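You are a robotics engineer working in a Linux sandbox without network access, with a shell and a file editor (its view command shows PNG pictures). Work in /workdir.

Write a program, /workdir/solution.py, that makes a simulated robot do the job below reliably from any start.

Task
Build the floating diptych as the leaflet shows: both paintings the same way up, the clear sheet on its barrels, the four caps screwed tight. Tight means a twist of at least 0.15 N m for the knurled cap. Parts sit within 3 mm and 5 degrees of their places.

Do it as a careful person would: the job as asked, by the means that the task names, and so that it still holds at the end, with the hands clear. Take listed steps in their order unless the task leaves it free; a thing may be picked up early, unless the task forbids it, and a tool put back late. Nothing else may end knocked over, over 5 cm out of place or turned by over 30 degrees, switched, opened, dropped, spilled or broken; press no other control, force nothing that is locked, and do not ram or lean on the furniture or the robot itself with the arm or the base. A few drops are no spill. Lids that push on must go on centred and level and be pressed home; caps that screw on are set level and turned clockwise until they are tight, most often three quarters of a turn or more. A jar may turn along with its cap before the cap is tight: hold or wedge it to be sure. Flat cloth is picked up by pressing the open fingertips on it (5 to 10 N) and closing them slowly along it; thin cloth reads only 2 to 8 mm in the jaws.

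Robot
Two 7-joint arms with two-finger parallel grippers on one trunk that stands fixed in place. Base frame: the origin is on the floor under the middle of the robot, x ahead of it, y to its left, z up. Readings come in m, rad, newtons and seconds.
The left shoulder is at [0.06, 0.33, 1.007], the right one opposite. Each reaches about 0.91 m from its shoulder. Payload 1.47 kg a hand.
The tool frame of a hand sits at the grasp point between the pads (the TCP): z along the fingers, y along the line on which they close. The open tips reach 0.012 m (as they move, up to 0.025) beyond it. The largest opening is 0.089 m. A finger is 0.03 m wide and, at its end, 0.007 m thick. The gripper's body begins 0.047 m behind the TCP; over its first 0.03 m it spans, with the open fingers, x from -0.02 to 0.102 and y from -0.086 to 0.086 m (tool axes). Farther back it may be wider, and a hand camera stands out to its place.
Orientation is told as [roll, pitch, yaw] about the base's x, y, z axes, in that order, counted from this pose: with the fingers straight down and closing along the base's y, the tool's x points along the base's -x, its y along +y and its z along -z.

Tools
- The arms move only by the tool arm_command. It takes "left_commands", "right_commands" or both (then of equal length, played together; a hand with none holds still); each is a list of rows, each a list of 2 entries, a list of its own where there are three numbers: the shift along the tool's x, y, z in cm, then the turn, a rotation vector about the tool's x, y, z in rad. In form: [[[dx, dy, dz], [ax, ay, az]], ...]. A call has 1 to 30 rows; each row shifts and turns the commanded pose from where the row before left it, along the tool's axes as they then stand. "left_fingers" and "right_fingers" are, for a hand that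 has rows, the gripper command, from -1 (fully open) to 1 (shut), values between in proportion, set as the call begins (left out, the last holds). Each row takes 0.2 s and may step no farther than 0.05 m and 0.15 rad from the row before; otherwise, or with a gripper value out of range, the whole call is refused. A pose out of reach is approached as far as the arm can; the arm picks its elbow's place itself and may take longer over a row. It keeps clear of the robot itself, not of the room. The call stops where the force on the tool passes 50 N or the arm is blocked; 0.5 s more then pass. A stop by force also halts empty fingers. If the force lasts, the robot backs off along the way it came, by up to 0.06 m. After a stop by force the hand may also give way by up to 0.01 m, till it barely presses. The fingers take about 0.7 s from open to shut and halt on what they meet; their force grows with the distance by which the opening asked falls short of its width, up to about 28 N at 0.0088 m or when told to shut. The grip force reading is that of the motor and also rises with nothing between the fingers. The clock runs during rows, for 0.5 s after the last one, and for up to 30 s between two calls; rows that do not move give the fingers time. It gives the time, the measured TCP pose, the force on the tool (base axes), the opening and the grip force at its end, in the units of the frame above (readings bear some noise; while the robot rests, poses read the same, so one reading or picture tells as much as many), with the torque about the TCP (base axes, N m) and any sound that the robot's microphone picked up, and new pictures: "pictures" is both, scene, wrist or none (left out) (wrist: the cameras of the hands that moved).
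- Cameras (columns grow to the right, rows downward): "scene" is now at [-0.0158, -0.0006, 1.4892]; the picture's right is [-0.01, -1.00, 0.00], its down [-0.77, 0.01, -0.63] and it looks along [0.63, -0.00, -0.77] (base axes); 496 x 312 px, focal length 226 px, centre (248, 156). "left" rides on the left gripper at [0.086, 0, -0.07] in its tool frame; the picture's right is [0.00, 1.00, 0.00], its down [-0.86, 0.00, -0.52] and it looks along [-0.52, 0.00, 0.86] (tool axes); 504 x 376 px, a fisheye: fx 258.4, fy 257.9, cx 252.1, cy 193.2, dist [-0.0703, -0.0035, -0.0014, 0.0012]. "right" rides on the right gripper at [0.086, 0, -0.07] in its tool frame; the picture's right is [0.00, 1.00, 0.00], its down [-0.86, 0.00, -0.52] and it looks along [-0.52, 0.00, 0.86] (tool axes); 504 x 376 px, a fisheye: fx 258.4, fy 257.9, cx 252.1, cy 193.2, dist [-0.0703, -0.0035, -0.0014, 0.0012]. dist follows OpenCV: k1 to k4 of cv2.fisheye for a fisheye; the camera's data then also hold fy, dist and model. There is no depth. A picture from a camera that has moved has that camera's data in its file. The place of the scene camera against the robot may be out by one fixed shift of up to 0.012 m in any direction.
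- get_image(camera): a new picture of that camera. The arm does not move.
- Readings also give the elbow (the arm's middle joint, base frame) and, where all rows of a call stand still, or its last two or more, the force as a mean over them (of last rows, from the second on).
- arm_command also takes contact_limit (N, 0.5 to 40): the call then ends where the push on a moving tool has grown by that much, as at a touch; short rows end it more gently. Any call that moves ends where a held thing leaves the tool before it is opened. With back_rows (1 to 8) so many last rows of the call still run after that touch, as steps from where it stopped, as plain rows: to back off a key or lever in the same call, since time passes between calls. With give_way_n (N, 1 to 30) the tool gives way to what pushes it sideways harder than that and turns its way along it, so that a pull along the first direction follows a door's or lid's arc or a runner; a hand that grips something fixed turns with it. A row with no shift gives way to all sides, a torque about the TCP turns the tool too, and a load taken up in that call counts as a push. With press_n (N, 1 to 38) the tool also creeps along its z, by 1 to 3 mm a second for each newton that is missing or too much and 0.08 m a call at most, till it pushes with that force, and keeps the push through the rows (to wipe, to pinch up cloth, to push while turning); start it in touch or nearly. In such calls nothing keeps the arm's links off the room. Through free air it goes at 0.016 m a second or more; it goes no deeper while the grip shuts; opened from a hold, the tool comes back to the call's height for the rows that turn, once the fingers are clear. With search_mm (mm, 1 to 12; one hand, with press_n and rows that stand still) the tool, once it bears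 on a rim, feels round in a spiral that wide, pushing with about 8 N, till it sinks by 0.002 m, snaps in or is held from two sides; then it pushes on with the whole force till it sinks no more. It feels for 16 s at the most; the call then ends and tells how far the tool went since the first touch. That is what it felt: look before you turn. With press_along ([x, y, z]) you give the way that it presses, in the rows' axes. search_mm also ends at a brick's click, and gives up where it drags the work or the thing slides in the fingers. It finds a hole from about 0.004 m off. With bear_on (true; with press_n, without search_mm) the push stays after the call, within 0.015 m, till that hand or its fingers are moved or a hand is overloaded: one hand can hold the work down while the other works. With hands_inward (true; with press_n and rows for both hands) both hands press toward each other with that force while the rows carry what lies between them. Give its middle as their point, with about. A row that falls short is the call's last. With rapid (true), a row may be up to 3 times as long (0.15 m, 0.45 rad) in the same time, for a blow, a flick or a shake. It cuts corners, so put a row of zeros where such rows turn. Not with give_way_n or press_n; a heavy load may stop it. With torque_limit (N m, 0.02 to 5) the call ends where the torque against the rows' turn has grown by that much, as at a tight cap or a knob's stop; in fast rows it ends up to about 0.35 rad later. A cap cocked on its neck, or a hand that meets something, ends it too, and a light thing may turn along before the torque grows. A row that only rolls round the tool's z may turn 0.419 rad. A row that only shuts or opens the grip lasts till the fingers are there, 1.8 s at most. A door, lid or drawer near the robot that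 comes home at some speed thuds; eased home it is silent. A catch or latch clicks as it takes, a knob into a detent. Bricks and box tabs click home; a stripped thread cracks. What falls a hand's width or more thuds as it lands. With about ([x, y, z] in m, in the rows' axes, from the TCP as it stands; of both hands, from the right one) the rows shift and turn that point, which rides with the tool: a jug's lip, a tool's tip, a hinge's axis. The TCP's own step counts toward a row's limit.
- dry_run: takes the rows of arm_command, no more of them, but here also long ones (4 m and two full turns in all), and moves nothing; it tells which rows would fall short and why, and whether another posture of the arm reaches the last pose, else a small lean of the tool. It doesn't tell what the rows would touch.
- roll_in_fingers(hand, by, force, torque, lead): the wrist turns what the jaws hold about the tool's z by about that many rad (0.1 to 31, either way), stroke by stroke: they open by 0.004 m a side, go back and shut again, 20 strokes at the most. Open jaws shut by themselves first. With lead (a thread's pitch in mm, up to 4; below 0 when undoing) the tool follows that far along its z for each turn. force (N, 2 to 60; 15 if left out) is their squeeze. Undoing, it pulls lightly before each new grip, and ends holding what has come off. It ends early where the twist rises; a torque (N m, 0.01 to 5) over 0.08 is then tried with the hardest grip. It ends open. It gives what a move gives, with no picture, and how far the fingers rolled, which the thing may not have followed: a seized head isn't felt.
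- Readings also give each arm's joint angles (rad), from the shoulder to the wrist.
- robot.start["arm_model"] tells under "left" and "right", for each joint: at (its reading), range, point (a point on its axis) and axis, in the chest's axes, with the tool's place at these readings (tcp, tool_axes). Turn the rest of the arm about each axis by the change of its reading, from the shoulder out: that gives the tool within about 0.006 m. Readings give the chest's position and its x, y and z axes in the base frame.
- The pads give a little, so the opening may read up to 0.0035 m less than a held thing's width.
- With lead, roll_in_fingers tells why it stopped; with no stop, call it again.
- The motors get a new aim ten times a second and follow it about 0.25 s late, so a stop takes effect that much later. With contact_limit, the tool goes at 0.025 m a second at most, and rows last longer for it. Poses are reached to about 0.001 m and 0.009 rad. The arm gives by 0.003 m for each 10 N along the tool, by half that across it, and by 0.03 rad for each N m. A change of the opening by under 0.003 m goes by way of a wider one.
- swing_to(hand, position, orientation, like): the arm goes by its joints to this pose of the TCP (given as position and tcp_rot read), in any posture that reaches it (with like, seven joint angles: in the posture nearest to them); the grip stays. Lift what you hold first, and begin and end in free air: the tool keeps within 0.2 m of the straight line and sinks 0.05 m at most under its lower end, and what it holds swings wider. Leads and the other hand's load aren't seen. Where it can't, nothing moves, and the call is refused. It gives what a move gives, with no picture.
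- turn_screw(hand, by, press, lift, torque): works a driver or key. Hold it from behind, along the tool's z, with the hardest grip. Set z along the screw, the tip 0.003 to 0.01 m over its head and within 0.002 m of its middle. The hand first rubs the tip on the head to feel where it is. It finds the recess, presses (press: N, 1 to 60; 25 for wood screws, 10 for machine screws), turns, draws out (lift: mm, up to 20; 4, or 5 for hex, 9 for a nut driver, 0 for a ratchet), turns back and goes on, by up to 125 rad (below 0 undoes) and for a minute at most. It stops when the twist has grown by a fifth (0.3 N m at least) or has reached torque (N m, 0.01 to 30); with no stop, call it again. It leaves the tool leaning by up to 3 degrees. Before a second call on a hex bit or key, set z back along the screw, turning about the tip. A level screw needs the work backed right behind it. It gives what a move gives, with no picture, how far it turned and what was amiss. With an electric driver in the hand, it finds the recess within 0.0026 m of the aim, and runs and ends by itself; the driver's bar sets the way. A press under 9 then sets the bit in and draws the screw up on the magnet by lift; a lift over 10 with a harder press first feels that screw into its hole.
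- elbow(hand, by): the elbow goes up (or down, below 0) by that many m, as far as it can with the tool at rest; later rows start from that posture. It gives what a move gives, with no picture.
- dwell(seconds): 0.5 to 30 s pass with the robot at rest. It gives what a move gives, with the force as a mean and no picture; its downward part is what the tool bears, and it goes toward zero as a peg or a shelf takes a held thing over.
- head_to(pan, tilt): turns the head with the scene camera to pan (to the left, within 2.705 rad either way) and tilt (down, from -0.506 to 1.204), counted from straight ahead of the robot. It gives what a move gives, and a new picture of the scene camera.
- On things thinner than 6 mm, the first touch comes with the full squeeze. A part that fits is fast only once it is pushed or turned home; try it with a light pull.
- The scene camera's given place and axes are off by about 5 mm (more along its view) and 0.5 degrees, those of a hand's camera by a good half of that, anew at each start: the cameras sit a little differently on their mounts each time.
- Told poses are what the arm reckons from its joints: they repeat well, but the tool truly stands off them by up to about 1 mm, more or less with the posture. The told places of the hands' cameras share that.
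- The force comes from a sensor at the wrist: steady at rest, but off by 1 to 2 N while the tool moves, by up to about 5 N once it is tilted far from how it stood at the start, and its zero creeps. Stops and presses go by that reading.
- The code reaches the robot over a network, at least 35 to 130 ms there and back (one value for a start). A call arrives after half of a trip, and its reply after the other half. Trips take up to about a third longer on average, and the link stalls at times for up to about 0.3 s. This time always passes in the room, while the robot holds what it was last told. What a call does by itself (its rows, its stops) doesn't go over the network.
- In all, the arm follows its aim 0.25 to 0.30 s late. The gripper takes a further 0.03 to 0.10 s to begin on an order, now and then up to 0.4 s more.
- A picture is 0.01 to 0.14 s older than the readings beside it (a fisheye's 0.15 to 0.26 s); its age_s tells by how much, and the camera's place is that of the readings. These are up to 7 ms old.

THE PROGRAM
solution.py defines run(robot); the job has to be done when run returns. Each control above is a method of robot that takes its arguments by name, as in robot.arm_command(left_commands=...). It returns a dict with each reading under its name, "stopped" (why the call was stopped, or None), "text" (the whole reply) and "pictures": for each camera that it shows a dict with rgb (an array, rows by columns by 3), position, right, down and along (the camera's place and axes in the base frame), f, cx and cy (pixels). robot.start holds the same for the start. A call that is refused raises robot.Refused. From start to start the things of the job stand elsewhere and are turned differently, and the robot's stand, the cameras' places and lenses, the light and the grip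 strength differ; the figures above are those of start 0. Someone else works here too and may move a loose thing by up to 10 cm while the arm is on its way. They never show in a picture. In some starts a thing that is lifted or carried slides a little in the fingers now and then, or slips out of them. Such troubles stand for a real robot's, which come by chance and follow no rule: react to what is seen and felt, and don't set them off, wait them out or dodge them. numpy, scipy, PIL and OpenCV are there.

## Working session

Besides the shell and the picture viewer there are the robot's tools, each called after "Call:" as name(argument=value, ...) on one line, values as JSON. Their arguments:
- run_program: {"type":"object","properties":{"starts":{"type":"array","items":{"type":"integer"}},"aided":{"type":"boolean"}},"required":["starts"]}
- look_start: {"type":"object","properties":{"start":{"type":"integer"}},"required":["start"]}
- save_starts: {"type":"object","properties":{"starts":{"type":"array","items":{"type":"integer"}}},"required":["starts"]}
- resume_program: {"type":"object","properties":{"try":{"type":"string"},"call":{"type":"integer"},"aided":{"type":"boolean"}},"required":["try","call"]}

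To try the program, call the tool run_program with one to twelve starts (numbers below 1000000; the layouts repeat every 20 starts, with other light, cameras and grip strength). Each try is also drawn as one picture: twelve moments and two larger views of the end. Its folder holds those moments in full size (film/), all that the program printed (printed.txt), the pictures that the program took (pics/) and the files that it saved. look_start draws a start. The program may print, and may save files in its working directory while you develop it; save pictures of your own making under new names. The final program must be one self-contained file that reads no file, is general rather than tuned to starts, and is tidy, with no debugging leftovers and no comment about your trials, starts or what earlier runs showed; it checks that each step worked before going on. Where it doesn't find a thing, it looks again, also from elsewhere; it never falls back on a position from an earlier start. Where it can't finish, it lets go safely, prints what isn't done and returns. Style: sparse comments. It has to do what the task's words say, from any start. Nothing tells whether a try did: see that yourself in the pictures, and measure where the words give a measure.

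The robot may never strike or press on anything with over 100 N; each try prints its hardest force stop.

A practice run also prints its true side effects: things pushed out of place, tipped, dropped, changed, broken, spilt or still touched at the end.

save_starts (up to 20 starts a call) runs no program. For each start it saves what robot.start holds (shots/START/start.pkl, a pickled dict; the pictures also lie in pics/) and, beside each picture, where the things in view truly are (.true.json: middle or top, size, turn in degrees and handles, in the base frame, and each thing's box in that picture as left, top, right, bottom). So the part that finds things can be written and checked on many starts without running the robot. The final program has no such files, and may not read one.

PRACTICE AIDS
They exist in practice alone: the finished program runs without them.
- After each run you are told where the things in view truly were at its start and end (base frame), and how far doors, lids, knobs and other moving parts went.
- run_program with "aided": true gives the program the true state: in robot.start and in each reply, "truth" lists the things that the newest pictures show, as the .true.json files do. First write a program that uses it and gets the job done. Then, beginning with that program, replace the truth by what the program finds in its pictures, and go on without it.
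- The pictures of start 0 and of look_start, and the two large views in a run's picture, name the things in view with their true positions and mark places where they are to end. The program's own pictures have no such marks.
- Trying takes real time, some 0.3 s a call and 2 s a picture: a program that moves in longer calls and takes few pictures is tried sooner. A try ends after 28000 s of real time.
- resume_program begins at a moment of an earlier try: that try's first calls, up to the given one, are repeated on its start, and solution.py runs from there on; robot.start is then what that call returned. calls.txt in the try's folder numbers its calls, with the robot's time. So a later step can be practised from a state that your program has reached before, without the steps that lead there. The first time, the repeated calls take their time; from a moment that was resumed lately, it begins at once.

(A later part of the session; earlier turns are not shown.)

View /workdir/v/a.png

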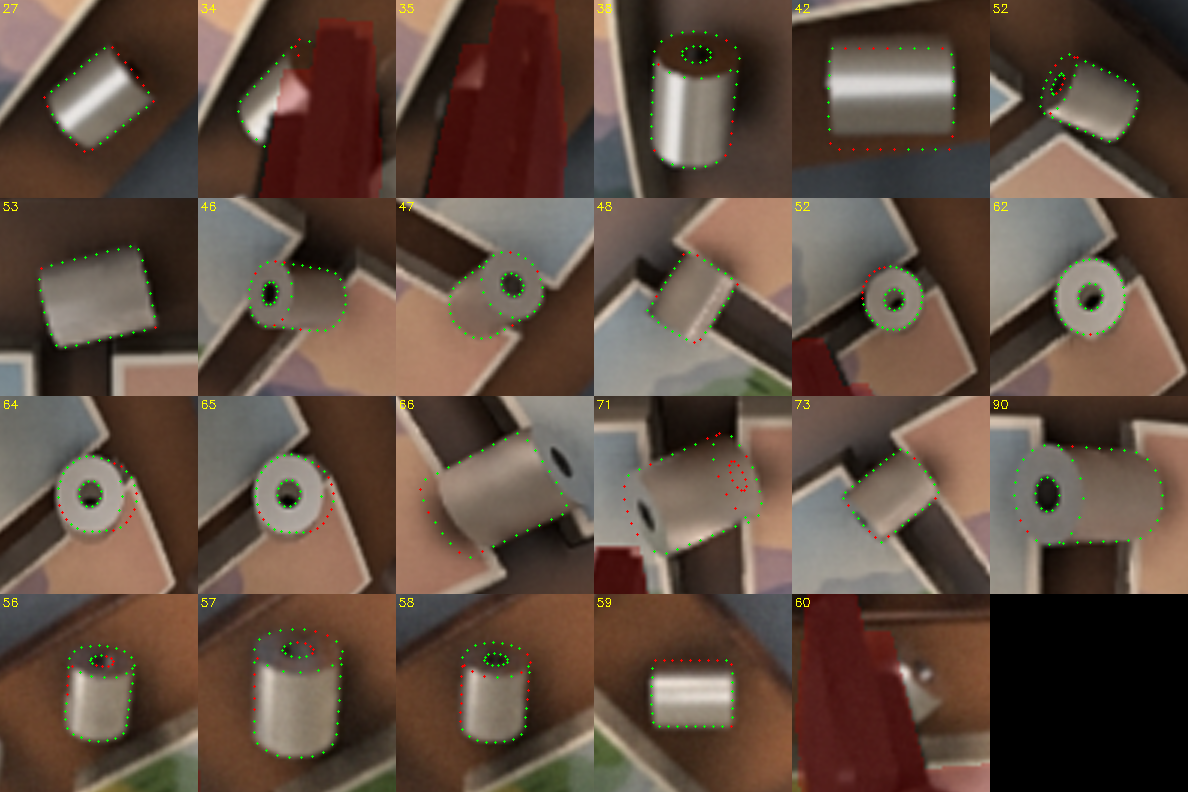

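```bash
cd /workdir && ls && wc -l src/*.py && cat src/10_head.py src/20_view.py
```

```text
build.py
capcases.pkl
chk.py
ds.py
e1.py
e10.py
e2.py
e3.py
e4.py
e8.py
e9.py
ed.py
kin.py
lg.sh
lying.pkl
mkstray.py
mont.py
mounts.pkl
pics
rolls.py
rp.py
runs
shots
sim.py
sm.py
solution.py
src
src_v1
src_v2
src_v3
src_v4
src_v5
src_v7
src_v8
start0
stray.pkl
t1.py
t10.py
t11.py
t12.py
t13.py
t14.py
t15.py
t16.py
t17.py
t18.py
t19.py
t2.py
t20.py
t21.py
t22.py
t23.py
t24.py
t25.py
t26.py
t27.py
t28.py
t29.py
t3.py
t30.py
t31.py
t32.py
t33.py
t34.py
t35.py
t36.py
t37.py
t38.py
t39.py
t4.py
t40.py
t5.py
t50.py
t51.py
t52.py
t53.py
t54.py
t55.py
t56.py
t57.py
t6.py
t7.py
t8.py
t9.py
tr.py
tru.py
tumb.pkl
v
vt.py
x1.py
x2.py
x3.py
x4.py
x5.py
   183 src/10_head.py
   245 src/20_view.py
   210 src/30_shapes.py
   233 src/40_scene.py
   217 src/50_arm.py
   609 src/60_job.py
   205 src/70_sheet.py
    41 src/base0.py
   103 src/base1.py
    28 src/cam.py
    79 src/debug.py
  2153 total
"""Builds the floating diptych: paintings, spacer barrels, clear sheet, knurled caps.

Poses come from fitting the things' outlines to pictures of the hand cameras, whose mounts
are first calibrated on the plaque. One hand fetches each small part; both carry the sheet.
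"""
import copy
import functools
import itertools
import math
from dataclasses import dataclass, replace
from typing import Callable

import cv2
import numpy as np
from scipy.ndimage import gaussian_filter, gaussian_filter1d, maximum_filter
from scipy.spatial.transform import Rotation

cv2.setNumThreads(1)

PI = math.pi
EX, EY, EZ = np.eye(3)

# The kit, in metres. Boxes are given by half sizes; the plaque's x points to the paintings' skies.
KIT = {"summer": 1, "evening": 1, "barrel": 4, "cap": 4}
PLAQUE = np.array([0.080, 0.110, 0.009])
BEVEL = 0.001
POCKET = np.array([0.046, 0.029, 0.002])
POCKET_Y = {"summer": 0.037, "evening": -0.037}
STUDS = [np.array([x, y, 0.0]) for x in (0.06, -0.06) for y in (0.09, -0.09)]
STUD_R, STUD_HEIGHT = 0.0025, 0.033
CANVAS = np.array([0.045, 0.028, 0.0075])
BORDER = 0.002
SHEET = np.array([0.080, 0.110, 0.002])
SHEET_HEIGHT = 0.024
SHEET_RIM = np.array([0.001, 0.001, 0.0002])
BOARD = np.array([0.165, 0.440, 0.0045])
BARREL_R, BARREL_BORE, BARREL_H = 0.0095, 0.0033, 0.022
CAP_R, CAP_H = 0.0125, 0.014
THREAD_LENGTH, THREAD_LEAD_MM = 0.003, 0.8
LEAFLET_HALF_WIDTH, LEAFLET_HEIGHT, LEAFLET_DEPTH, LEAFLET_LEAN = 0.21, 0.265, 0.195, 0.48
TABLE_GUESS = 0.74

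HAND_CAMERA = np.array([0.086, 0.0, -0.07])
FULL_OPENING = 0.0889
CRUISE, CARRY, HOVER = 0.07, 0.035, 0.058
LIGHT_SQUEEZE, SQUEEZE = 0.0045, 0.008
TIGHT, PROOF = 0.22, 0.19
BITE = 0.018
NOTCH = (BITE + 2 * SHEET[2]) / math.sqrt(2)


class Mishap(Exception):
    """A step went wrong and can be tried again."""


class Stuck(Exception):
    """The job can't be finished."""


# ---------------------------------------------------------------- geometry

def rot(vector):
    return cv2.Rodrigues(np.asarray(vector, float))[0]


def rotvec(matrix):
    return Rotation.from_matrix(matrix).as_rotvec()


def norm(v):
    return np.linalg.norm(v, axis=-1)


def unit(v):
    return v / (norm(v)[..., None] + 1e-12)


def wrap(angle):
    return (angle + PI) % (2 * PI) - PI


def heading(v):
    return math.atan2(v[1], v[0])


def apart(a, b):
    return math.hypot(a[0] - b[0], a[1] - b[1])


def corners(half):
    return np.array(list(itertools.product((-1, 1), repeat=3))) * half


def turn_between(a, b):
    """The shortest rotation vector from one unit vector to another."""
    return unit(np.cross(a, b)) * math.acos(np.clip(a @ b, -1, 1))


def yaws(middle, count, step):
    return [rot(EZ * (middle + k * step)) for k in range(-count, count + 1)]


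def tool_axes(facing, pitch=0.0):
    """Fingers down and the camera toward facing; pitch raises the camera's side."""
    return rot(EZ * facing) @ rot(-EY * pitch) @ np.diag([1.0, -1.0, -1.0])


@dataclass
class Pose:
    p: np.ndarray
    R: np.ndarray

    @staticmethod
    def flat(p, yaw=0.0):
        return Pose(np.array(p, float), rot(EZ * yaw))

    def __matmul__(self, other):
        return Pose(self.at(other.p), self.R @ other.R)

    def at(self, local):
        return self.p + np.asarray(local) @ self.R.T

    def local(self, points):
        return (np.asarray(points) - self.p) @ self.R

    def inverse(self):
        return Pose(-self.p @ self.R, self.R.T)

    def moved(self, shift):
        return Pose(self.p + shift, self.R)

    def levelled(self):
        return Pose(self.p, rot(turn_between(self.R[:, 2], EZ)) @ self.R)

    def toward(self, other, share):
        return Pose(self.p + share * (other.p - self.p), self.R @ rot(share * rotvec(self.R.T @ other.R)))

    def angle_to(self, other):
        return float(norm(rotvec(self.R.T @ other.R)))

    @property
    def yaw(self):
        return heading(self.R[:, 0])

    @property
    def tilt(self):
        return math.acos(min(1.0, abs(self.R[2, 2])))


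def solid(pose, half, round_=False):
    """A box, or a cylinder along z, as a function that gives the distance of points from it."""
    def distance(points):
        q = np.abs(pose.local(points))
        beyond = np.stack([norm(q[..., :2]), q[..., 2]], -1) - half[1:] if round_ else q - half
        return norm(np.maximum(beyond, 0)) + np.minimum(beyond.max(-1), 0)
    return distance


def fingertip(width):
    """How far the fingertips reach beyond the TCP at this opening."""
    return float(np.interp(width, [0, 0.012, 0.025, 0.04, 0.056, 0.07, 0.089],
                           [0.0245, 0.0254, 0.0254, 0.0245, 0.022, 0.0189, 0.0124]))


def finger_blocks(width):
    """The fingers and their links as (low, high) corners in tool axes."""
    tip, half = fingertip(width), width / 2
    return [(np.minimum(a, b), np.maximum(a, b)) for s in (-1, 1) for a, b in (
        ([-0.015, s * half, tip - 0.012], [0.015, s * (half + 0.0075), tip]),
        ([-0.016, s * half, tip - 0.05], [0.016, s * (half + 0.011), tip - 0.012]),
        ([-0.018, s * half, tip - 0.07], [0.018, s * (half + 0.026), tip - 0.042]),
        ([-0.018, s * half, -0.085], [0.018, s * (half + 0.046), tip - 0.06]))]


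@functools.lru_cache(maxsize=None)
def hand_points(*widths):
    """Points that fill the hand, with its fingers at these openings, in tool axes."""
    blocks = [(low, high, 0.012 if high[2] > -0.02 else 0.025) for w in widths for low, high in finger_blocks(w)]
    blocks += [([-0.022, -0.046, -0.15], [0.04, 0.046, -0.047], 0.035),
               ([0.04, -0.025, -0.105], [0.104, 0.025, -0.047], 0.025),
               ([-0.042, -0.042, -0.30], [0.042, 0.042, -0.12], 0.045)]
    return np.array([point for low, high, step in blocks for point in itertools.product(
        *(np.linspace(a, b, math.ceil((b - a) / step) + 1) for a, b in zip(low, high)))])


# ---------------------------------------------------------------- pictures

class View:
    """A picture with its camera. The mount is the camera's true offset from its told pose."""

    def __init__(self, picture, mount=None, tool=None, width=None):
        self.image = picture["rgb"].astype(np.float32)
        u, _, vt = np.linalg.svd(np.array([picture[k] for k in ("right", "down", "along")], float).T)
        self.told = Pose(np.array(picture["position"], float) if tool is None else tool.at(HAND_CAMERA), u @ vt)
        self.focal = np.array([picture["f"], picture.get("fy", picture["f"])])
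        self.centre = np.array([picture["cx"], picture["cy"]]) - 0.5
        self.dist = picture.get("dist")
        self.tool, self.width = tool, width
        self.set_mount(np.zeros(6) if mount is None else mount)
        self.clear = np.ones(self.image.shape[:2], np.uint8)
        if tool is not None:
            self.hide_hand()
        self.clear[[0, -1], :] = self.clear[:, [0, -1]] = 0

    def set_mount(self, mount):
        self.eye = self.told @ Pose(mount[:3], rot(mount[3:]))

    def hide_hand(self):
        rows, columns = np.indices(self.clear.shape)
        self.clear[np.hypot(columns - self.centre[0], rows - self.centre[1]) > 0.99 * self.focal[0]] = 0
        self.clear[int(self.centre[1] + 0.53 * self.focal[1]):] = 0
        for low, high in finger_blocks(self.width):
            self.hide(self.tool.at((low + high) / 2 + corners((high - low) / 2)))

    def hide(self, points):
        """Leaves out the part of the picture that the hull of these points covers."""
        hull = cv2.convexHull(np.clip(self.project(points), -2000, 2000).round().astype(np.int32))
        cv2.fillConvexPoly(self.clear, hull, 0)

    def without(self, hulls):
        view = copy.copy(self)
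        view.clear = self.clear.copy()
        for points in hulls:
            view.hide(points)
        return view

    def project(self, points):
        q = self.eye.local(points)
        if self.dist is None:
            return q[..., :2] / np.maximum(q[..., 2:], 1e-3) * self.focal + self.centre
        radius = np.hypot(q[..., 0], q[..., 1]) + 1e-12
        angle = np.minimum(np.arctan2(radius, q[..., 2]), 1.6)
        bent = angle * np.polyval([*self.dist[::-1], 1], angle ** 2)
        return q[..., :2] * (bent / radius)[..., None] * self.focal + self.centre

    def slide(self, point, z):
        """The point at height z that lies on the same line of sight."""
        ray = np.asarray(point) - self.eye.p
        return self.eye.p + ray * (z - self.eye.p[2]) / ray[..., 2:]

    def sample(self, uv):
        """Colours at these pixel places (an array of rows), and whether each is unhidden."""
        uv = uv.astype(np.float32)
        return (cv2.remap(self.image, uv, None, cv2.INTER_LINEAR),
                cv2.remap(self.clear, uv, None, cv2.INTER_NEAREST) > 0)

    def laid_flat(self, middle, half_count, step):
        """The picture on the level plane through middle; rows run along x and columns along y."""
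        x, y = (np.arange(-n, n + 1) * step for n in half_count)
        uv = self.project(middle + np.stack(np.broadcast_arrays(x[:, None], y, 0.0), -1))
        colours, clear = self.sample(cv2.resize(uv, None, fx=2, fy=2))
        clear = cv2.erode(clear.astype(np.float32), np.ones((5, 5)))[::2, ::2]
        return cv2.resize(colours, uv.shape[1::-1], interpolation=cv2.INTER_AREA), clear


# ---------------------------------------------------------------- fitting outlines

LIGHT = np.array([0.3, 0.5, 0.2])
WARM = np.array([1.0, 0.0, -1.0])
GOLD = np.array([0.5, 0.5, -1.0])
GREEN = np.array([-0.6, 1.4, -0.6])
ANY_CHANGE = np.zeros(3)


def edge(points, along, outward, tint):
    """Outline samples: place, direction, the side on which the tint falls off, and the tint."""
    return np.stack(np.broadcast_arrays(points, along, outward, tint), 1)


def sides(half):
    """A rectangle's sides as (outward normal, its distance, direction, half length)."""
    return [(s * n, half[i], t, half[1 - i]) for i, (n, t) in enumerate(((EX, EY), (EY, EX))) for s in (-1, 1)]


def line(middle, along, half, outward, tint, spacing):
    steps = np.linspace(-half, half, max(2, round(2 * half / spacing) + 1))
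    return edge(middle + steps[:, None] * along, along, outward, tint)


def ring(centre, radius, tint, count, dark_inside=False):
    angle = np.arange(count) * 2 * PI / count
    out = np.stack([np.cos(angle), np.sin(angle), 0 * angle], 1)
    return edge(centre + radius * out, np.cross(EZ, out), -out if dark_inside else out, tint)


def turned_outline(eye, profile, tint, count):
    """The silhouette of a round part, from the (radius, height) corners of its profile."""
    sight = unit(eye)
    u = unit(np.cross(sight, EZ + [1e-3, 2e-3, 0]))
    angle = np.arange(72) * PI / 36
    out = np.stack([np.cos(angle), np.sin(angle), 0 * angle], 1)
    rims = np.concatenate([radius * out + height * EZ for radius, height in profile])
    flat = (rims - eye) @ np.stack([u, np.cross(sight, u)], 1) / ((eye - rims) @ sight)[:, None]
    order = cv2.convexHull((flat * 1e3).astype(np.float32), returnPoints=False).ravel()
    order = np.r_[order, order[0]]
    run = np.r_[0, np.cumsum(norm(np.diff(flat[order], axis=0)))]
    points = np.stack([np.interp(np.arange(count) * run[-1] / count, run, c) for c in rims[order].T], 1)
    along = np.roll(points, -1, 0) - np.roll(points, 1, 0)
    return [edge(points, unit(along), unit(points), tint)]


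@dataclass
class Fit:
    pose: Pose
    share: float
    count: int
    error: np.ndarray
    mount: np.ndarray = None

    def good(self, share=0.6, count=12):
        return self.share >= share and self.count >= count

    def support(self):
        return self.share * self.count


def find_edges(view, pose, outline, reach):
    """Looks across each outline sample for the strongest edge within reach pixels."""
    samples = np.concatenate(outline(pose.local(view.eye.p)))
    local, tint = samples[:, 0], samples[:, 3]
    uv = view.project(pose.at(local))
    along = unit(view.project(pose.at(local + 1e-4 * samples[:, 1])) - uv)
    normal = along[:, ::-1] * [1, -1]
    normal *= np.sign(((view.project(pose.at(local + 1e-4 * samples[:, 2])) - uv) * normal).sum(1))[:, None]
    steps = np.arange(-reach - 2, reach + 2.01, 0.5)
    across = uv[:, None] + steps[:, None] * normal[:, None]
    colours, clear = zip(*(view.sample(across + k * along[:, None]) for k in (-1, 0, 1)))
    colours, clear = np.mean(colours, 0), clear[1]
    slope = -gaussian_filter1d(colours, 1.5, axis=1, order=1, mode="nearest") * 2
    fall = np.where(tint.any(1)[:, None], (slope * tint[:, None]).sum(-1), 0.6 * norm(slope))
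    fall /= colours.mean((1, 2))[:, None] + 25
    peak = np.zeros_like(clear)
    peak[:, 1:-1] = (fall[:, 1:-1] >= fall[:, :-2]) & (fall[:, 1:-1] > fall[:, 2:])
    merit = np.minimum(fall, 0.12) * np.exp(-0.5 * (steps / reach) ** 2) * (peak & clear & (np.abs(steps) <= reach))
    rows, best = np.arange(len(uv)), np.clip(np.argmax(merit, 1), 1, len(steps) - 2)
    before, at, after = (fall[rows, best + k] for k in (-1, 0, 1))
    offset = steps[best] + 0.25 * (before - after) / np.minimum(before - 2 * at + after, -1e-9)
    weight = np.clip((at - 0.008) / 0.03, 0, 1) * (merit[rows, best] > 0)
    usable = clear[:, np.abs(steps) <= 2.5].all(1)
    found = uv + np.clip(offset, -reach, reach)[:, None] * normal
    return local[usable], normal[usable], found[usable], weight[usable]


def fit(views, outline, start, spread, reaches=(6, 3, 2), axes=np.eye(3), mount=None, blur=0.25):
    """Fits a pose to the pictures, within the spread (shift, then turn) about the start.

    With a mount given, the camera's mount is fitted as well. A last unknown takes up the
    blur that widens bright shapes.
    """
    prior = np.r_[spread, blur, [0.005] * 3 + [0.01] * 3 if mount is not None else []]
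    x, pose = np.zeros(len(prior)), start
    weight = residual = np.zeros(0)
    normal_matrix = np.diag(prior ** -2)
    for reach in reaches:
        seen = [find_edges(view, pose, outline, reach) for view in views]
        if sum(len(s[0]) for s in seen) < 4:
            return Fit(start, 0.0, 0, prior[:6], mount)
        for _ in range(4):
            rows, residual = [], []
            for view, (local, normal, found, _) in zip(views, seen):
                points = pose.at(local)
                uv = view.project(points)
                g = np.stack([((view.project(points + 1e-5 * e) - uv) * normal).sum(1) for e in np.eye(3)], 1) / 1e-5
                row = [g @ axes, np.cross(points - pose.p, g) @ axes, np.ones((len(g), 1))]
                if mount is not None:
                    row += [-g @ view.eye.R, -np.cross(points - view.eye.p, g) @ view.eye.R]
                rows.append(np.hstack(row))
                residual.append(((found - uv) * normal).sum(1) - x[6])
            jacobian, residual = np.vstack(rows), np.concatenate(residual)
            weight = np.concatenate([s[3] for s in seen])
            robust = weight / (1 + (residual / (0.22 * reach)) ** 2) / 0.5 ** 2
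            normal_matrix = jacobian.T @ (jacobian * robust[:, None]) + np.diag(prior ** -2)
            x += np.linalg.solve(normal_matrix, jacobian.T @ (robust * residual) - x / prior ** 2)
            pose = Pose(start.p + axes @ x[:3], rot(axes @ x[3:6]) @ start.R)
            if mount is not None:
                for view in views:
                    view.set_mount(mount + x[7:])
    agree = (np.abs(residual) < 0.9) & (weight > 0.15)
    error = np.sqrt(np.diag(np.linalg.inv(normal_matrix)))[:6]
    return Fit(pose, float(agree.mean()), int(agree.sum()), error, None if mount is None else mount + x[7:])


def level_spread(shift, height, turn):
    return [shift, shift, height, 1e-5, 1e-5, turn]


def edge_response(slopes, angle, tint):
    """How well each pixel fits an edge that faces this way, from -1 to 1."""
    across, along = (slopes[:, :, 0] * math.cos(a) + slopes[:, :, 1] * math.sin(a) for a in (angle, angle + PI / 2))
    fall = -across @ tint if tint.any() else 0.6 * (norm(across) - norm(along))
    return (fall / (np.abs(fall) + 0.03)).astype(np.float32)


def search(view, outline, middle, half, step, turns, count=1, least=0.15, top=0.0):
    """Slides an outline over the picture, laid flat at top over middle; gives (score, pose) pairs."""
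    shapes, level = [], middle + EZ * top
    for turn in turns:
        pose = Pose(middle, turn)
        samples = np.concatenate(outline(pose.local(view.eye.p)))
        points = pose.at(samples[:, 0])
        flat = view.slide(points, level[2])
        along, outward = (view.slide(points + 1e-4 * samples[:, k] @ pose.R.T, level[2]) - flat for k in (1, 2))
        normal = np.cross(along, EZ)
        normal *= np.sign((normal * outward).sum(1))[:, None]
        sector = np.round(np.arctan2(normal[:, 1], normal[:, 0]) * 8 / PI).astype(int) % 16
        shapes.append((np.round((flat - middle)[:, :2] / step).astype(int), sector, samples[:, 3]))
    margin = np.max([np.abs(offsets).max(0) for offsets, _, _ in shapes], 0)
    inner = np.round(np.broadcast_to(half, 2) / step).astype(int)
    colours, clear = view.laid_flat(level, inner + margin, step)
    slopes = np.stack(np.gradient(colours, axis=(0, 1)), 2) / (colours.mean(-1) + 25)[..., None, None]
    slopes *= clear[..., None, None]
    responses, size = {}, 2 * inner + 1
    best, best_turn = np.full(size, -1.0, np.float32), np.zeros(size, int)
    for index, shape in enumerate(shapes):
        total, seen = np.zeros((2, *size), np.float32)
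        for offset, sector, tint in zip(*shape):
            key = sector, tuple(tint)
            if key not in responses:
                responses[key] = edge_response(slopes, sector * PI / 8, tint)
            window = tuple(slice(a, a + n) for a, n in zip(offset + margin, size))
            total += responses[key][window]
            seen += clear[window]
        score = total / np.maximum(seen, 0.7 * len(shape[0]))
        best_turn[score > best] = index
        best = np.maximum(best, score)
    tops = np.argwhere((best >= maximum_filter(best, int(margin.min()) | 1)) & (best > least))
    tops = sorted(map(tuple, tops), key=lambda at: -best[at])[:count]
    return [(float(best[at]), Pose(middle + np.r_[(at - inner) * step, 0], turns[best_turn[at]])) for at in tops]
```

```bash
cd /workdir && cat src/30_shapes.py src/40_scene.py
```

```text
# ---------------------------------------------------------------- the things' outlines

def plaque_skyline(eye):
    """The bevelled edges that face away from the camera; the origin is the middle of the top face."""
    return [line(n * (d - BEVEL) if d - eye @ n > eye[2] else n * d - EZ * BEVEL, t, length - 0.003, n, WARM, 0.005)
            for n, d, t, length in sides(PLAQUE) if eye @ n < d]


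def plaque_outline(eye):
    return plaque_skyline(eye) + [line(n * d - (n + EZ) * BEVEL / 2, t, length - 0.003, n, LIGHT + WARM, 0.008)
                                  for n, d, t, length in sides(PLAQUE) if eye @ n >= d]


def empty_plaque_outline(eye):
    return plaque_outline(eye) + [line(EY * y + n * d, t, length - 0.004, n, LIGHT, 0.008)
                                  for y in POCKET_Y.values() for n, d, t, length in sides(POCKET)]


def board_outline(eye):
    return [line(n * d, t, length - 0.01, n, -WARM, 0.012) for n, d, t, length in sides(BOARD)]


def leaflet_outline(eye, share=1.0):
    """The leaflet's origin is the middle of its foot; it leans back along x."""
    up = np.array([math.sin(LEAFLET_LEAN), 0, math.cos(LEAFLET_LEAN)])
    half = share * LEAFLET_HEIGHT / up[2] / 2
    return [line(0.001 * EZ, EY, LEAFLET_HALF_WIDTH, -up, LIGHT, 0.012),
            *(line(s * LEAFLET_HALF_WIDTH * EY + half * up, up, half, s * EY, LIGHT, 0.008) for s in (-1, 1))]


def sheet_outline(eye):
    """The foot of each side that faces the camera, else its top edge."""
    half = SHEET + SHEET_RIM
    return [line(n * d + EZ * half[2] * np.sign(d - eye @ n), t, length - 0.003, n, GREEN, 0.005)
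            for n, d, t, length in sides(half)]


def stud_outline(eye):
    return turned_outline(eye, [(STUD_R, -STUD_HEIGHT / 2), (STUD_R, STUD_HEIGHT / 2)], LIGHT, 36)


def painting_outline(eye):
    """Both edges of the white border, but not the outer one above a side that faces the camera."""
    return [line(EZ * CANVAS[2] + n * (d - inset), t, length - 0.004, way * n, LIGHT, 0.004)
            for n, d, t, length in sides(CANVAS) for inset, way in ((0, 1), (BORDER, -1))
            if inset or eye @ n < d + 0.03 * eye[2]]


def barrel_rim(_):
    return [ring(EZ * BARREL_H / 2, BARREL_R, LIGHT, 24)]


def barrel_outline(eye):
    return barrel_rim(eye) + [ring(EZ * BARREL_H / 2, BARREL_BORE, LIGHT, 16, dark_inside=True)]


def on_side(samples):
    """Swaps x and z in an outline."""
    return np.concatenate([samples[:, :3, ::-1], samples[:, 3:]], 1)


def lying_barrel_outline(eye):
    """The bright side of a barrel whose axis lies along x, and its bore if that faces the camera."""
    half, tint = BARREL_H / 2, LIGHT + WARM
    shares = np.array([-1, *np.linspace(-0.5, 0.5, 7), 1])
    angle = math.atan2(eye[2], eye[1]) + math.acos(BARREL_R / norm(eye[1:])) * shares
    out = np.stack([0 * angle, np.cos(angle), np.sin(angle)], 1)
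    parts = [line(0.85 * BARREL_R * n, EX, half - 0.002, n, tint, 0.003) for n in out[[0, -1]]]
    parts += [edge(BARREL_R * out[1:-1] + s * half * EX, np.cross(EX, out[1:-1]), s * EX, tint) for s in (-1, 1)]
    if abs(eye[0]) - half > 0.4 * norm(eye):
        parts.append(on_side(ring(EZ * half * np.sign(eye[0]), BARREL_BORE, LIGHT, 6, dark_inside=True)))
    return parts


def tumbled_barrel_outline(eye):
    """A barrel at any slant, on a ground that may be lighter or darker."""
    half, facing = BARREL_H / 2, unit(eye)[2]
    parts = turned_outline(eye, [(BARREL_R, -half), (BARREL_R, half)], ANY_CHANGE, 32)
    if abs(facing) > 0.35:
        face = EZ * half * np.sign(facing)
        rim = ring(face, BARREL_R, ANY_CHANGE, 16)
        parts += [ring(face, BARREL_BORE, LIGHT, 12, dark_inside=True), rim[rim[:, 2] @ unit(eye) > 0.2]]
    return parts


def cap_outline(eye):
    half = CAP_H / 2
    profile = [(CAP_R - 0.001, -half), (CAP_R, 0.001 - half), (CAP_R, half - 0.001), (CAP_R - 0.001, half)]
    return turned_outline(eye, profile, GOLD, 40)


def wheel_outline(eye):
    """A cap on its side, with its closed face toward x."""
    return [on_side(samples) for samples in cap_outline(eye[::-1])]


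@dataclass(frozen=True, eq=False)
class Kind:
    """A kind of loose part: its shape, how it is searched for and how it is gripped."""
    name: str
    outline: Callable
    half: np.ndarray
    round: bool
    face: float
    turns: list
    step: float
    least_score: float
    least_share: float
    tilts: tuple = ()
    tip_height: float = 0.003

    @property
    def width(self):
        return 2 * self.half[1]

    def extent(self, axes, direction):
        """How far the part reaches from its centre in this direction."""
        d = np.abs(direction @ axes)
        return float(np.hypot(*d[:2]) * self.half[0] + d[2] * self.half[2] if self.round else d @ self.half)


PAINTING = Kind("painting", painting_outline, CANVAS, False, face=CANVAS[2], turns=yaws(0, 22, PI / 45), step=0.0015,
                least_score=0.19, least_share=0.8, tilts=(0.1, 0.19, 0.28), tip_height=0.006)
BARREL = Kind("barrel", barrel_outline, np.array([BARREL_R, BARREL_R, BARREL_H / 2]), True, face=BARREL_H / 2,
              turns=[np.eye(3)], step=0.0012, least_score=0.45, least_share=0.75)
LYING = Kind("barrel", lying_barrel_outline, np.array([BARREL_H / 2, BARREL_R, BARREL_R]), False, face=0.0,
             turns=yaws(0, 6, PI / 13), step=0.0015, least_score=0.5, least_share=0.6)
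CAP = Kind("cap", cap_outline, np.array([CAP_R, CAP_R, CAP_H / 2]), True, face=0.0, turns=[np.eye(3)], step=0.0015,
           least_score=0.6, least_share=0.5, tilts=(0.58,))
WHEEL = Kind("cap", wheel_outline, np.array([CAP_H / 2, CAP_R, CAP_R]), False, face=0.0, turns=LYING.turns, step=0.0015,
             least_score=0.5, least_share=0.5)
FLIPPED = replace(CAP)
UPENDED = {LYING: BARREL, FLIPPED: WHEEL, WHEEL: CAP}

SLANTS = [rot(EZ * k * 2 * PI / count) @ rot(EY * tilt)
          for tilt, count in ((0.0, 1), (0.4, 8), (0.8, 12), (1.2, 16), (PI / 2, 17)) for k in range(count)]
TUMBLED = {"barrel": replace(BARREL, outline=tumbled_barrel_outline, face=0.0, turns=SLANTS, step=0.001,
                             least_score=0.3, least_share=0.75),
           "cap": replace(CAP, turns=SLANTS, least_score=0.5, least_share=0.7)}


@dataclass(eq=False)
class Part:
    kind: Kind
    pose: Pose
    name: str
    score: float = 1.0

    def leans(self):
        return self.kind in TUMBLED.values() or self.kind.round and self.pose.tilt > 0.07

    def is_ready(self):
        """Whether the part can go to its seat as it lies."""
        return not self.leans() and self.kind not in UPENDED

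    def rank(self):
        return self.score + 0.35 * (self.kind is PAINTING) + 0.15 * (self.kind is CAP) - 0.1 * (self.kind is WHEEL)

    def solid(self):
        return solid(self.pose, self.kind.half, self.kind.round)

    def hull(self, margin=0.0):
        return self.pose.at(corners(self.kind.half + margin))


def has_its_colour(view, kind, pose):
    """Parts on their sides have like outlines, but only the caps are of brass."""
    colours, _ = view.sample(view.project(pose.p + np.r_[corners(0.003), corners(0.006)])[None])
    red, _, blue = np.log(colours[0].T + 3)
    return kind not in (LYING, WHEEL) or (np.percentile(red - blue, 80) > 0.35) == (kind is WHEEL)


def face_shades(view, face):
    """The brightness in the middle of a cap's face and around that."""
    circles = np.stack([ring(0 * EZ, r, LIGHT, 12)[:, 0] for r in (0.0005, 0.0015, 0.003, 0.005, 0.007, 0.0085)])
    shades = np.log(view.sample(view.project(face.at(circles)))[0] @ LIGHT + 10)
    return shades[:3], shades[3:]


def read_cap(view, merit, kind, found):
    """Tells a cap's closed face, which is plain, from its threaded one, and amends a reading by that."""
    if kind is CAP:
        middle, around = face_shades(view, found.pose @ Pose.flat(EZ * CAP_H / 2))
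        if middle.min() < np.percentile(around, 25) - 0.3 and found.pose.tilt < 0.07:
            return merit, FLIPPED, found
        return merit + 0.15 * (np.std([middle, around]) < 0.1), CAP, found
    side = unit(found.pose.local(view.eye.p))[0]
    if kind is WHEEL and abs(side) > 0.3:
        middle, around = face_shades(view, found.pose @ Pose(np.sign(side) * EX * CAP_H / 2, rot(EY * PI / 2)))
        if (middle.max() > np.median(around) + 0.4) == (side > 0):
            found.pose = found.pose @ Pose.flat([0, 0, 0], PI)
    return merit, kind, found


def read_painting(view, part):
    """Names a painting by the hues of its ends and turns its x to the sky; false if they are alike."""
    patch = np.array([[x, y, CANVAS[2]] for x in (0.028, 0.033, 0.038) for y in np.linspace(-0.02, 0.02, 7)])
    hues = []
    for end in (1, -1):
        colours, _ = view.sample(view.project(part.pose.at(patch * [end, 1, 1]))[None])
        red, green, blue = np.log(np.median(colours[0], 0) + 3)
        hues.append(np.array([red - green, blue - green]))
    match = {"summer": (hues[0] - hues[1]) @ [0.0, 1.0], "evening": (hues[0] - hues[1]) @ [0.95, -0.3]}
    part.name = max(match, key=lambda name: abs(match[name]))
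    if match[part.name] < 0:
        part.pose = part.pose @ Pose.flat([0, 0, 0], PI)
    log("read", part.name, {k: round(float(v), 2) for k, v in match.items()})
    return abs(match[part.name]) > 0.25


# ---------------------------------------------------------------- what lies where

class Scene:
    """The board, plaque, leaflet and sheet, the loose parts and the parts built in so far."""

    def __init__(self):
        self.board = self.plaque = self.leaflet = self.sheet = self.stand = None
        self.sheet_on = False
        self.sightings = []
        self.refuted = []
        self.seats = []

    @property
    def loose(self):
        """The likeliest sightings, as many of each name as are still to be built in."""
        ranked = sorted(self.sightings, key=Part.rank, reverse=True)
        return [part for name, count in KIT.items() for part in
                [p for p in ranked if p.name == name][:count - sum(seat.name == name for seat in self.seats)]]

    @property
    def table(self):
        return self.board.p[2] - 2 * BOARD[2]

    @property
    def cruise(self):
        return self.board.p[2] + CRUISE

    def carry_height(self, points):
        """Loads go low, so that they can't fall far, except near the plaque and the sheet's stand."""
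        beside = [norm(np.maximum(np.abs(pose.local(points)) - PLAQUE, 0)[:, :2]) for pose in (self.plaque, self.stand)]
        return self.board.p[2] + np.interp(np.minimum(*beside), [0.05, 0.11], [CRUISE, CARRY])

    def built(self):
        return [Part(part.kind, self.plaque @ part.pose, part.name) for part in self.seats]

    def ledges(self):
        """The raised surfaces, from low to high, as (top face, half size, height of the step)."""
        tops = [(self.plaque, PLAQUE)]
        if self.sheet_on:
            tops = [(self.plaque.moved(EZ * (SHEET_HEIGHT + SHEET[2])), SHEET)]
        ledges = [(self.board, BOARD, 2 * BOARD[2])] + [(top, half, top.p[2] - self.board.p[2]) for top, half in tops]
        return ledges + [(part.pose.moved(EZ * CANVAS[2]), CANVAS, 2 * (CANVAS[2] - POCKET[2]))
                         for part in self.built() if part.kind is PAINTING and not self.sheet_on]

    def height(self, point):
        tops = [top.p[2] for top, half, _ in self.ledges() if (np.abs(top.local(point)) < half)[:2].all()]
        return max(tops, default=self.table)

    def may_lie_at(self, point):
        x, y, _ = self.board.local(point)
        on_stand = (np.abs(self.stand.local(point)) < SHEET - 0.015)[:2].all()
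        return -BOARD[0] - 0.06 < x < BOARD[0] + 0.28 and abs(y) < BOARD[1] + 0.25 and not on_stand

    def leaflet_hull(self):
        back = LEAFLET_HEIGHT * math.tan(LEAFLET_LEAN)
        return self.leaflet.at([[x, s * (LEAFLET_HALF_WIDTH + 0.003), z] for s in (-1, 1)
                                for x, z in ((-0.003, 0), (back, LEAFLET_HEIGHT), (LEAFLET_DEPTH, 0))])

    def from_leaflet(self, points):
        half = np.array([LEAFLET_DEPTH / 2, LEAFLET_HALF_WIDTH, LEAFLET_HEIGHT / 2])
        block = solid(self.leaflet @ Pose.flat(half * [1, 0, 1]), half)(points)
        face = self.leaflet.local(points) @ [-math.cos(LEAFLET_LEAN), 0, math.sin(LEAFLET_LEAN)]
        return np.maximum(block, face) - 0.005

    def room(self, points, but=None):
        """The least distance from these points to anything that stands on the table."""
        points = points.reshape(-1, 3)
        least = self.from_leaflet(points).min()
        low = points[points[:, 2] < self.cruise + 0.02]
        if len(low):
            solids = [part.solid() for part in self.loose + self.built() if part is not but]
            solids += [solid(self.plaque.moved(-EZ * 0.013), PLAQUE)]
            post = np.array([0.003, 0.003, STUD_HEIGHT])
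            solids += [solid(self.plaque @ Pose.flat(stud), post, round_=True) for stud in STUDS]
            solids += [solid(self.stand.moved(-EZ * 0.023), SHEET + EZ * 0.023)]
            least = min(least, *(distance(low).min() for distance in solids))
        return least

    def headroom(self, points):
        """The least height of these points over the surface below them."""
        floor = np.full(len(points), self.table)
        for top, half, _ in self.ledges():
            floor[(np.abs(top.local(points)) < half + 0.002)[:, :2].all(1)] = top.p[2]
        return (points[:, 2] - floor).min()

    def level_rests(self, view, kind, seen):
        """Where a part on this line of sight would stand on each surface that can bear it."""
        rests = []
        for level in sorted({self.table, *(top.p[2] for top, _, _ in self.ledges())}):
            p = view.slide(seen.at(EZ * kind.face), level + kind.half[2] + kind.face) - EZ * kind.face
            rest = Pose(p, seen.levelled().R)
            footprint = rest.at(corners(kind.half - 0.004))
            if any(abs(self.height(p + nudge) - level) < 1e-4 for nudge in corners(0.004)) \
                    and max(map(self.height, footprint)) < level + 1e-4:
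                rests.append(rest)
        return rests

    def tipped_rests(self, view, kind, seen):
        """How a part on this line of sight would lie if it leant on the edge of the board or plaque."""
        rests = []
        for top, half, drop in self.ledges():
            local = top.local(seen.p)[:2]
            beyond = np.abs(local) - half[:2]
            way = np.maximum(beyond, 0) if beyond.min() > 0 else beyond == beyond.max()
            outward = top.R[:, :2] @ unit(way * np.sign(local))
            extent = kind.extent(seen.R, outward)
            if -0.006 < beyond.max() < extent + 0.004:
                for tilt in kind.tilts:
                    axes = rot(np.cross(EZ, outward) * tilt) @ seen.R
                    z = top.p[2] - drop + kind.extent(axes, EZ)
                    face = view.slide(seen.at(EZ * kind.face), z + kind.face)
                    rests.append(Pose(face - axes[:, 2] * kind.face, axes))
        return rests

    def spot(self, view, middle, half, on_plaque=False):
        """Notes the loose parts that the picture shows about middle, on the plaque or else beside it."""
        hulls = [self.leaflet_hull(), *(part.hull(0.002) for part in self.built() if part.kind.round)]
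        level = self.height(self.plaque.p) + 0.002
        if not on_plaque:
            hulls.append(self.plaque.at(corners(PLAQUE + 0.002) - EZ * PLAQUE[2]))
            level = self.table + BOARD[2]
        view = view.without(hulls)
        for kind in (PAINTING, BARREL, LYING, CAP, WHEEL):
            centre = np.r_[middle[:2], level + kind.half[2]]
            hits = search(view, kind.outline, centre, half, kind.step, kind.turns, 8, kind.least_score, kind.face)
            for score, pose in hits:
                found = fit([view], kind.outline, pose, level_spread(0.004, 0.004, 0.1), (3, 2))
                if not (self.may_lie_at(pose.p) and found.good(0.35, 25 if kind is PAINTING else 9)):
                    continue
                pose = (self.level_rests(view, kind, found.pose) or [found.pose])[0]
                if any(built.kind is kind and apart(built.pose.p, pose.p) < 0.02 for built in self.built()):
                    continue
                doubts = sum(old.kind.name == kind.name and apart(old.pose.p, pose.p) < 0.02 for old in self.refuted)
                part = Part(kind, pose, kind.name, (score - kind.least_score) * found.share - 0.15 * doubts)
                if read_painting(view, part) if kind is PAINTING else has_its_colour(view, kind, pose):
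                    self.note(part)

    def note(self, new):
        """Of two sightings in one place, keeps the likelier."""
        def covers(a, b):
            doubtful = a.kind is PAINTING and b.kind is not PAINTING and a.score < 0.1
            return not doubtful and a.solid()(np.r_[b.pose.p[:2], a.pose.p[2]]) < 0.008

        rivals = [old for old in self.sightings if covers(old, new) or covers(new, old)]
        if all(new.rank() > old.rank() for old in rivals):
            self.sightings = [old for old in self.sightings if old not in rivals] + [new]

    def forget(self, part):
        self.sightings = [other for other in self.sightings if other is not part]

    def refute(self, part):
        """Forgets a sighting that came to nothing, and trusts later ones in its place less."""
        self.forget(part)
        self.refuted.append(part)

    def readings(self, view, kind, guess):
        """Fits of a part near the guess, standing level or leaning on a ledge, as (merit, kind, fit)."""
        groups = [yaws(guess.yaw, 3, 0.05)] if kind is PAINTING else [[turn] for turn in kind.turns]
        least = max(0.15, kind.least_score - 0.1)
        for _, seen in itertools.chain(*(search(view, kind.outline, guess.p, 0.014, 0.001, turns, 1, least, kind.face)
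                                         for turns in groups)):
            if not has_its_colour(view, kind, seen):
                continue
            level_rests, tipped_rests = self.level_rests(view, kind, seen), self.tipped_rests(view, kind, seen)
            for rest in level_rests:
                level = fit([view], kind.outline, rest, level_spread(0.003, 0.001, 0.1), (3, 2, 2))
                merit = level.share + 0.06 - 50 * abs(level.pose.p[2] - rest.p[2])
                level.pose.p = view.slide(level.pose.at(EZ * kind.face), rest.p[2] + kind.face) - EZ * kind.face
                yield merit, kind, level
            for rest in tipped_rests + [seen] * (kind is PAINTING or not (tipped_rests or level_rests)):
                for _, pose in search(view, kind.outline, rest.p, 0.008, 0.001, [rest.R], top=kind.face):
                    rise, tilt = (0.0012, 0.05) if kind is CAP else (0.002, 0.1)
                    tipped = fit([view], kind.outline, pose, [0.004, 0.004, rise, tilt, tilt, 0.05], (5, 4, 3, 2, 2))
                    yield tipped.share, kind, tipped

    def tumbled_painting(self, view, part, half):
        """The best fit, about the part's place, of a painting that may lie askew on top of other things."""
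        others = [other for other in self.loose if other.kind is PAINTING and other.name != part.name]
        view = view.without(other.hull(0.001) for other in others + self.built())
        best, middle = Fit(part.pose, 0.0, 0, None), np.r_[part.pose.p[:2], self.height(part.pose.p) + CANVAS[2]]
        ways = (EX, -EX, EY, -EY)
        leans = [0 * EX] + [0.25 * way for way in ways], [0.65 * way for way in ways]
        for lean, rise in [(lean, rise) for group in leans for rise in (0.0, 0.012, -0.012, 0.024) for lean in group]:
            turns = [turn @ rot(lean) for turn in PAINTING.turns]
            for _, pose in search(view, painting_outline, middle + EZ * rise, half, 0.002, turns, 2, top=CANVAS[2]):
                found = fit([view], painting_outline, pose, [0.004, 0.004, 0.006, 0.15, 0.15, 0.05], (6, 5, 4, 3, 2, 2))
                if found.count > best.count and unit(found.pose.local(view.eye.p))[2] > 0.3:
                    best = found
            if best.good(0.95, 80):
                break
        log("tumbled", best.pose.p, round(best.pose.tilt, 2), round(best.share, 2), best.count)
        return best

    def examine(self, view, part):
        """Measures a part from close by; tells whether it is still there."""
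        view = view.without([self.leaflet_hull(), *(built.hull() for built in self.built() if built.kind.round)])
        kinds = {"barrel": (BARREL, LYING, CAP, WHEEL), "cap": (CAP, WHEEL)}.get(part.name, [PAINTING])
        tries = [read_cap(view, *entry) for kind in kinds for entry in self.readings(view, kind, part.pose)]
        log("examine", part.name, [(kind_name(k), round(float(m), 2), round(f.pose.tilt, 2), round(f.share, 2), f.count) for m, k, f in tries])
        if part.kind is PAINTING and not any(found.good(0.9) for _, _, found in tries):
            found = self.tumbled_painting(view, part, 0.04)
            tries.append((found.share - 0.05, PAINTING, found))
        tries = [entry for entry in tries if entry[2].good(entry[1].least_share)]
        if tries:
            _, part.kind, best = max(tries, key=lambda entry: entry[0])
            part.pose, part.name, part.score = best.pose, part.kind.name, 1.0
            log("  is", part.name, part.pose.p, round(part.pose.yaw, 2), round(part.pose.tilt, 2))
            if part.kind is not PAINTING or read_painting(view, part):
                return True
        self.refute(part)
        return False

    def track_plaque(self, view, hidden=(), anywhere=False):
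        """Measures the plaque anew, by the sheet once that is on; gives how far it moved, or None if unseen.

        Only a view of the whole plaque will do to search for it anywhere.
        """
        small = [part.hull() for part in self.loose + self.built() if part.kind is not PAINTING]
        view = view.without([*hidden, *small])
        outline, rise, blur = (sheet_outline, SHEET_HEIGHT, 0.25) if self.sheet_on else (plaque_outline, 0.0, 1e-3)
        before = self.plaque.moved(EZ * rise)
        fits = [fit([view], outline, before, level_spread(0.0015, 1e-5, 0.015), (5, 3, 2), blur=blur)]
        if anywhere:
            for _, pose in search(view, outline, before.p, 0.13, 0.002, yaws(before.yaw, 16, 0.035), 3, least=0.3):
                fits.append(fit([view], outline, pose, level_spread(0.004, 1e-5, 0.04), (6, 3, 2), blur=blur))
        found = max(fits, key=Fit.support)
        log("plaque", (found.pose.p - before.p) * 1000, round(found.pose.yaw, 4), round(found.share, 2), found.count)
        if not found.good(0.7, 60 if anywhere else 20):
            return None
        self.plaque = found.pose.moved(-EZ * rise)
        return max(apart(found.pose.at(stud), before.at(stud)) for stud in STUDS)
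```

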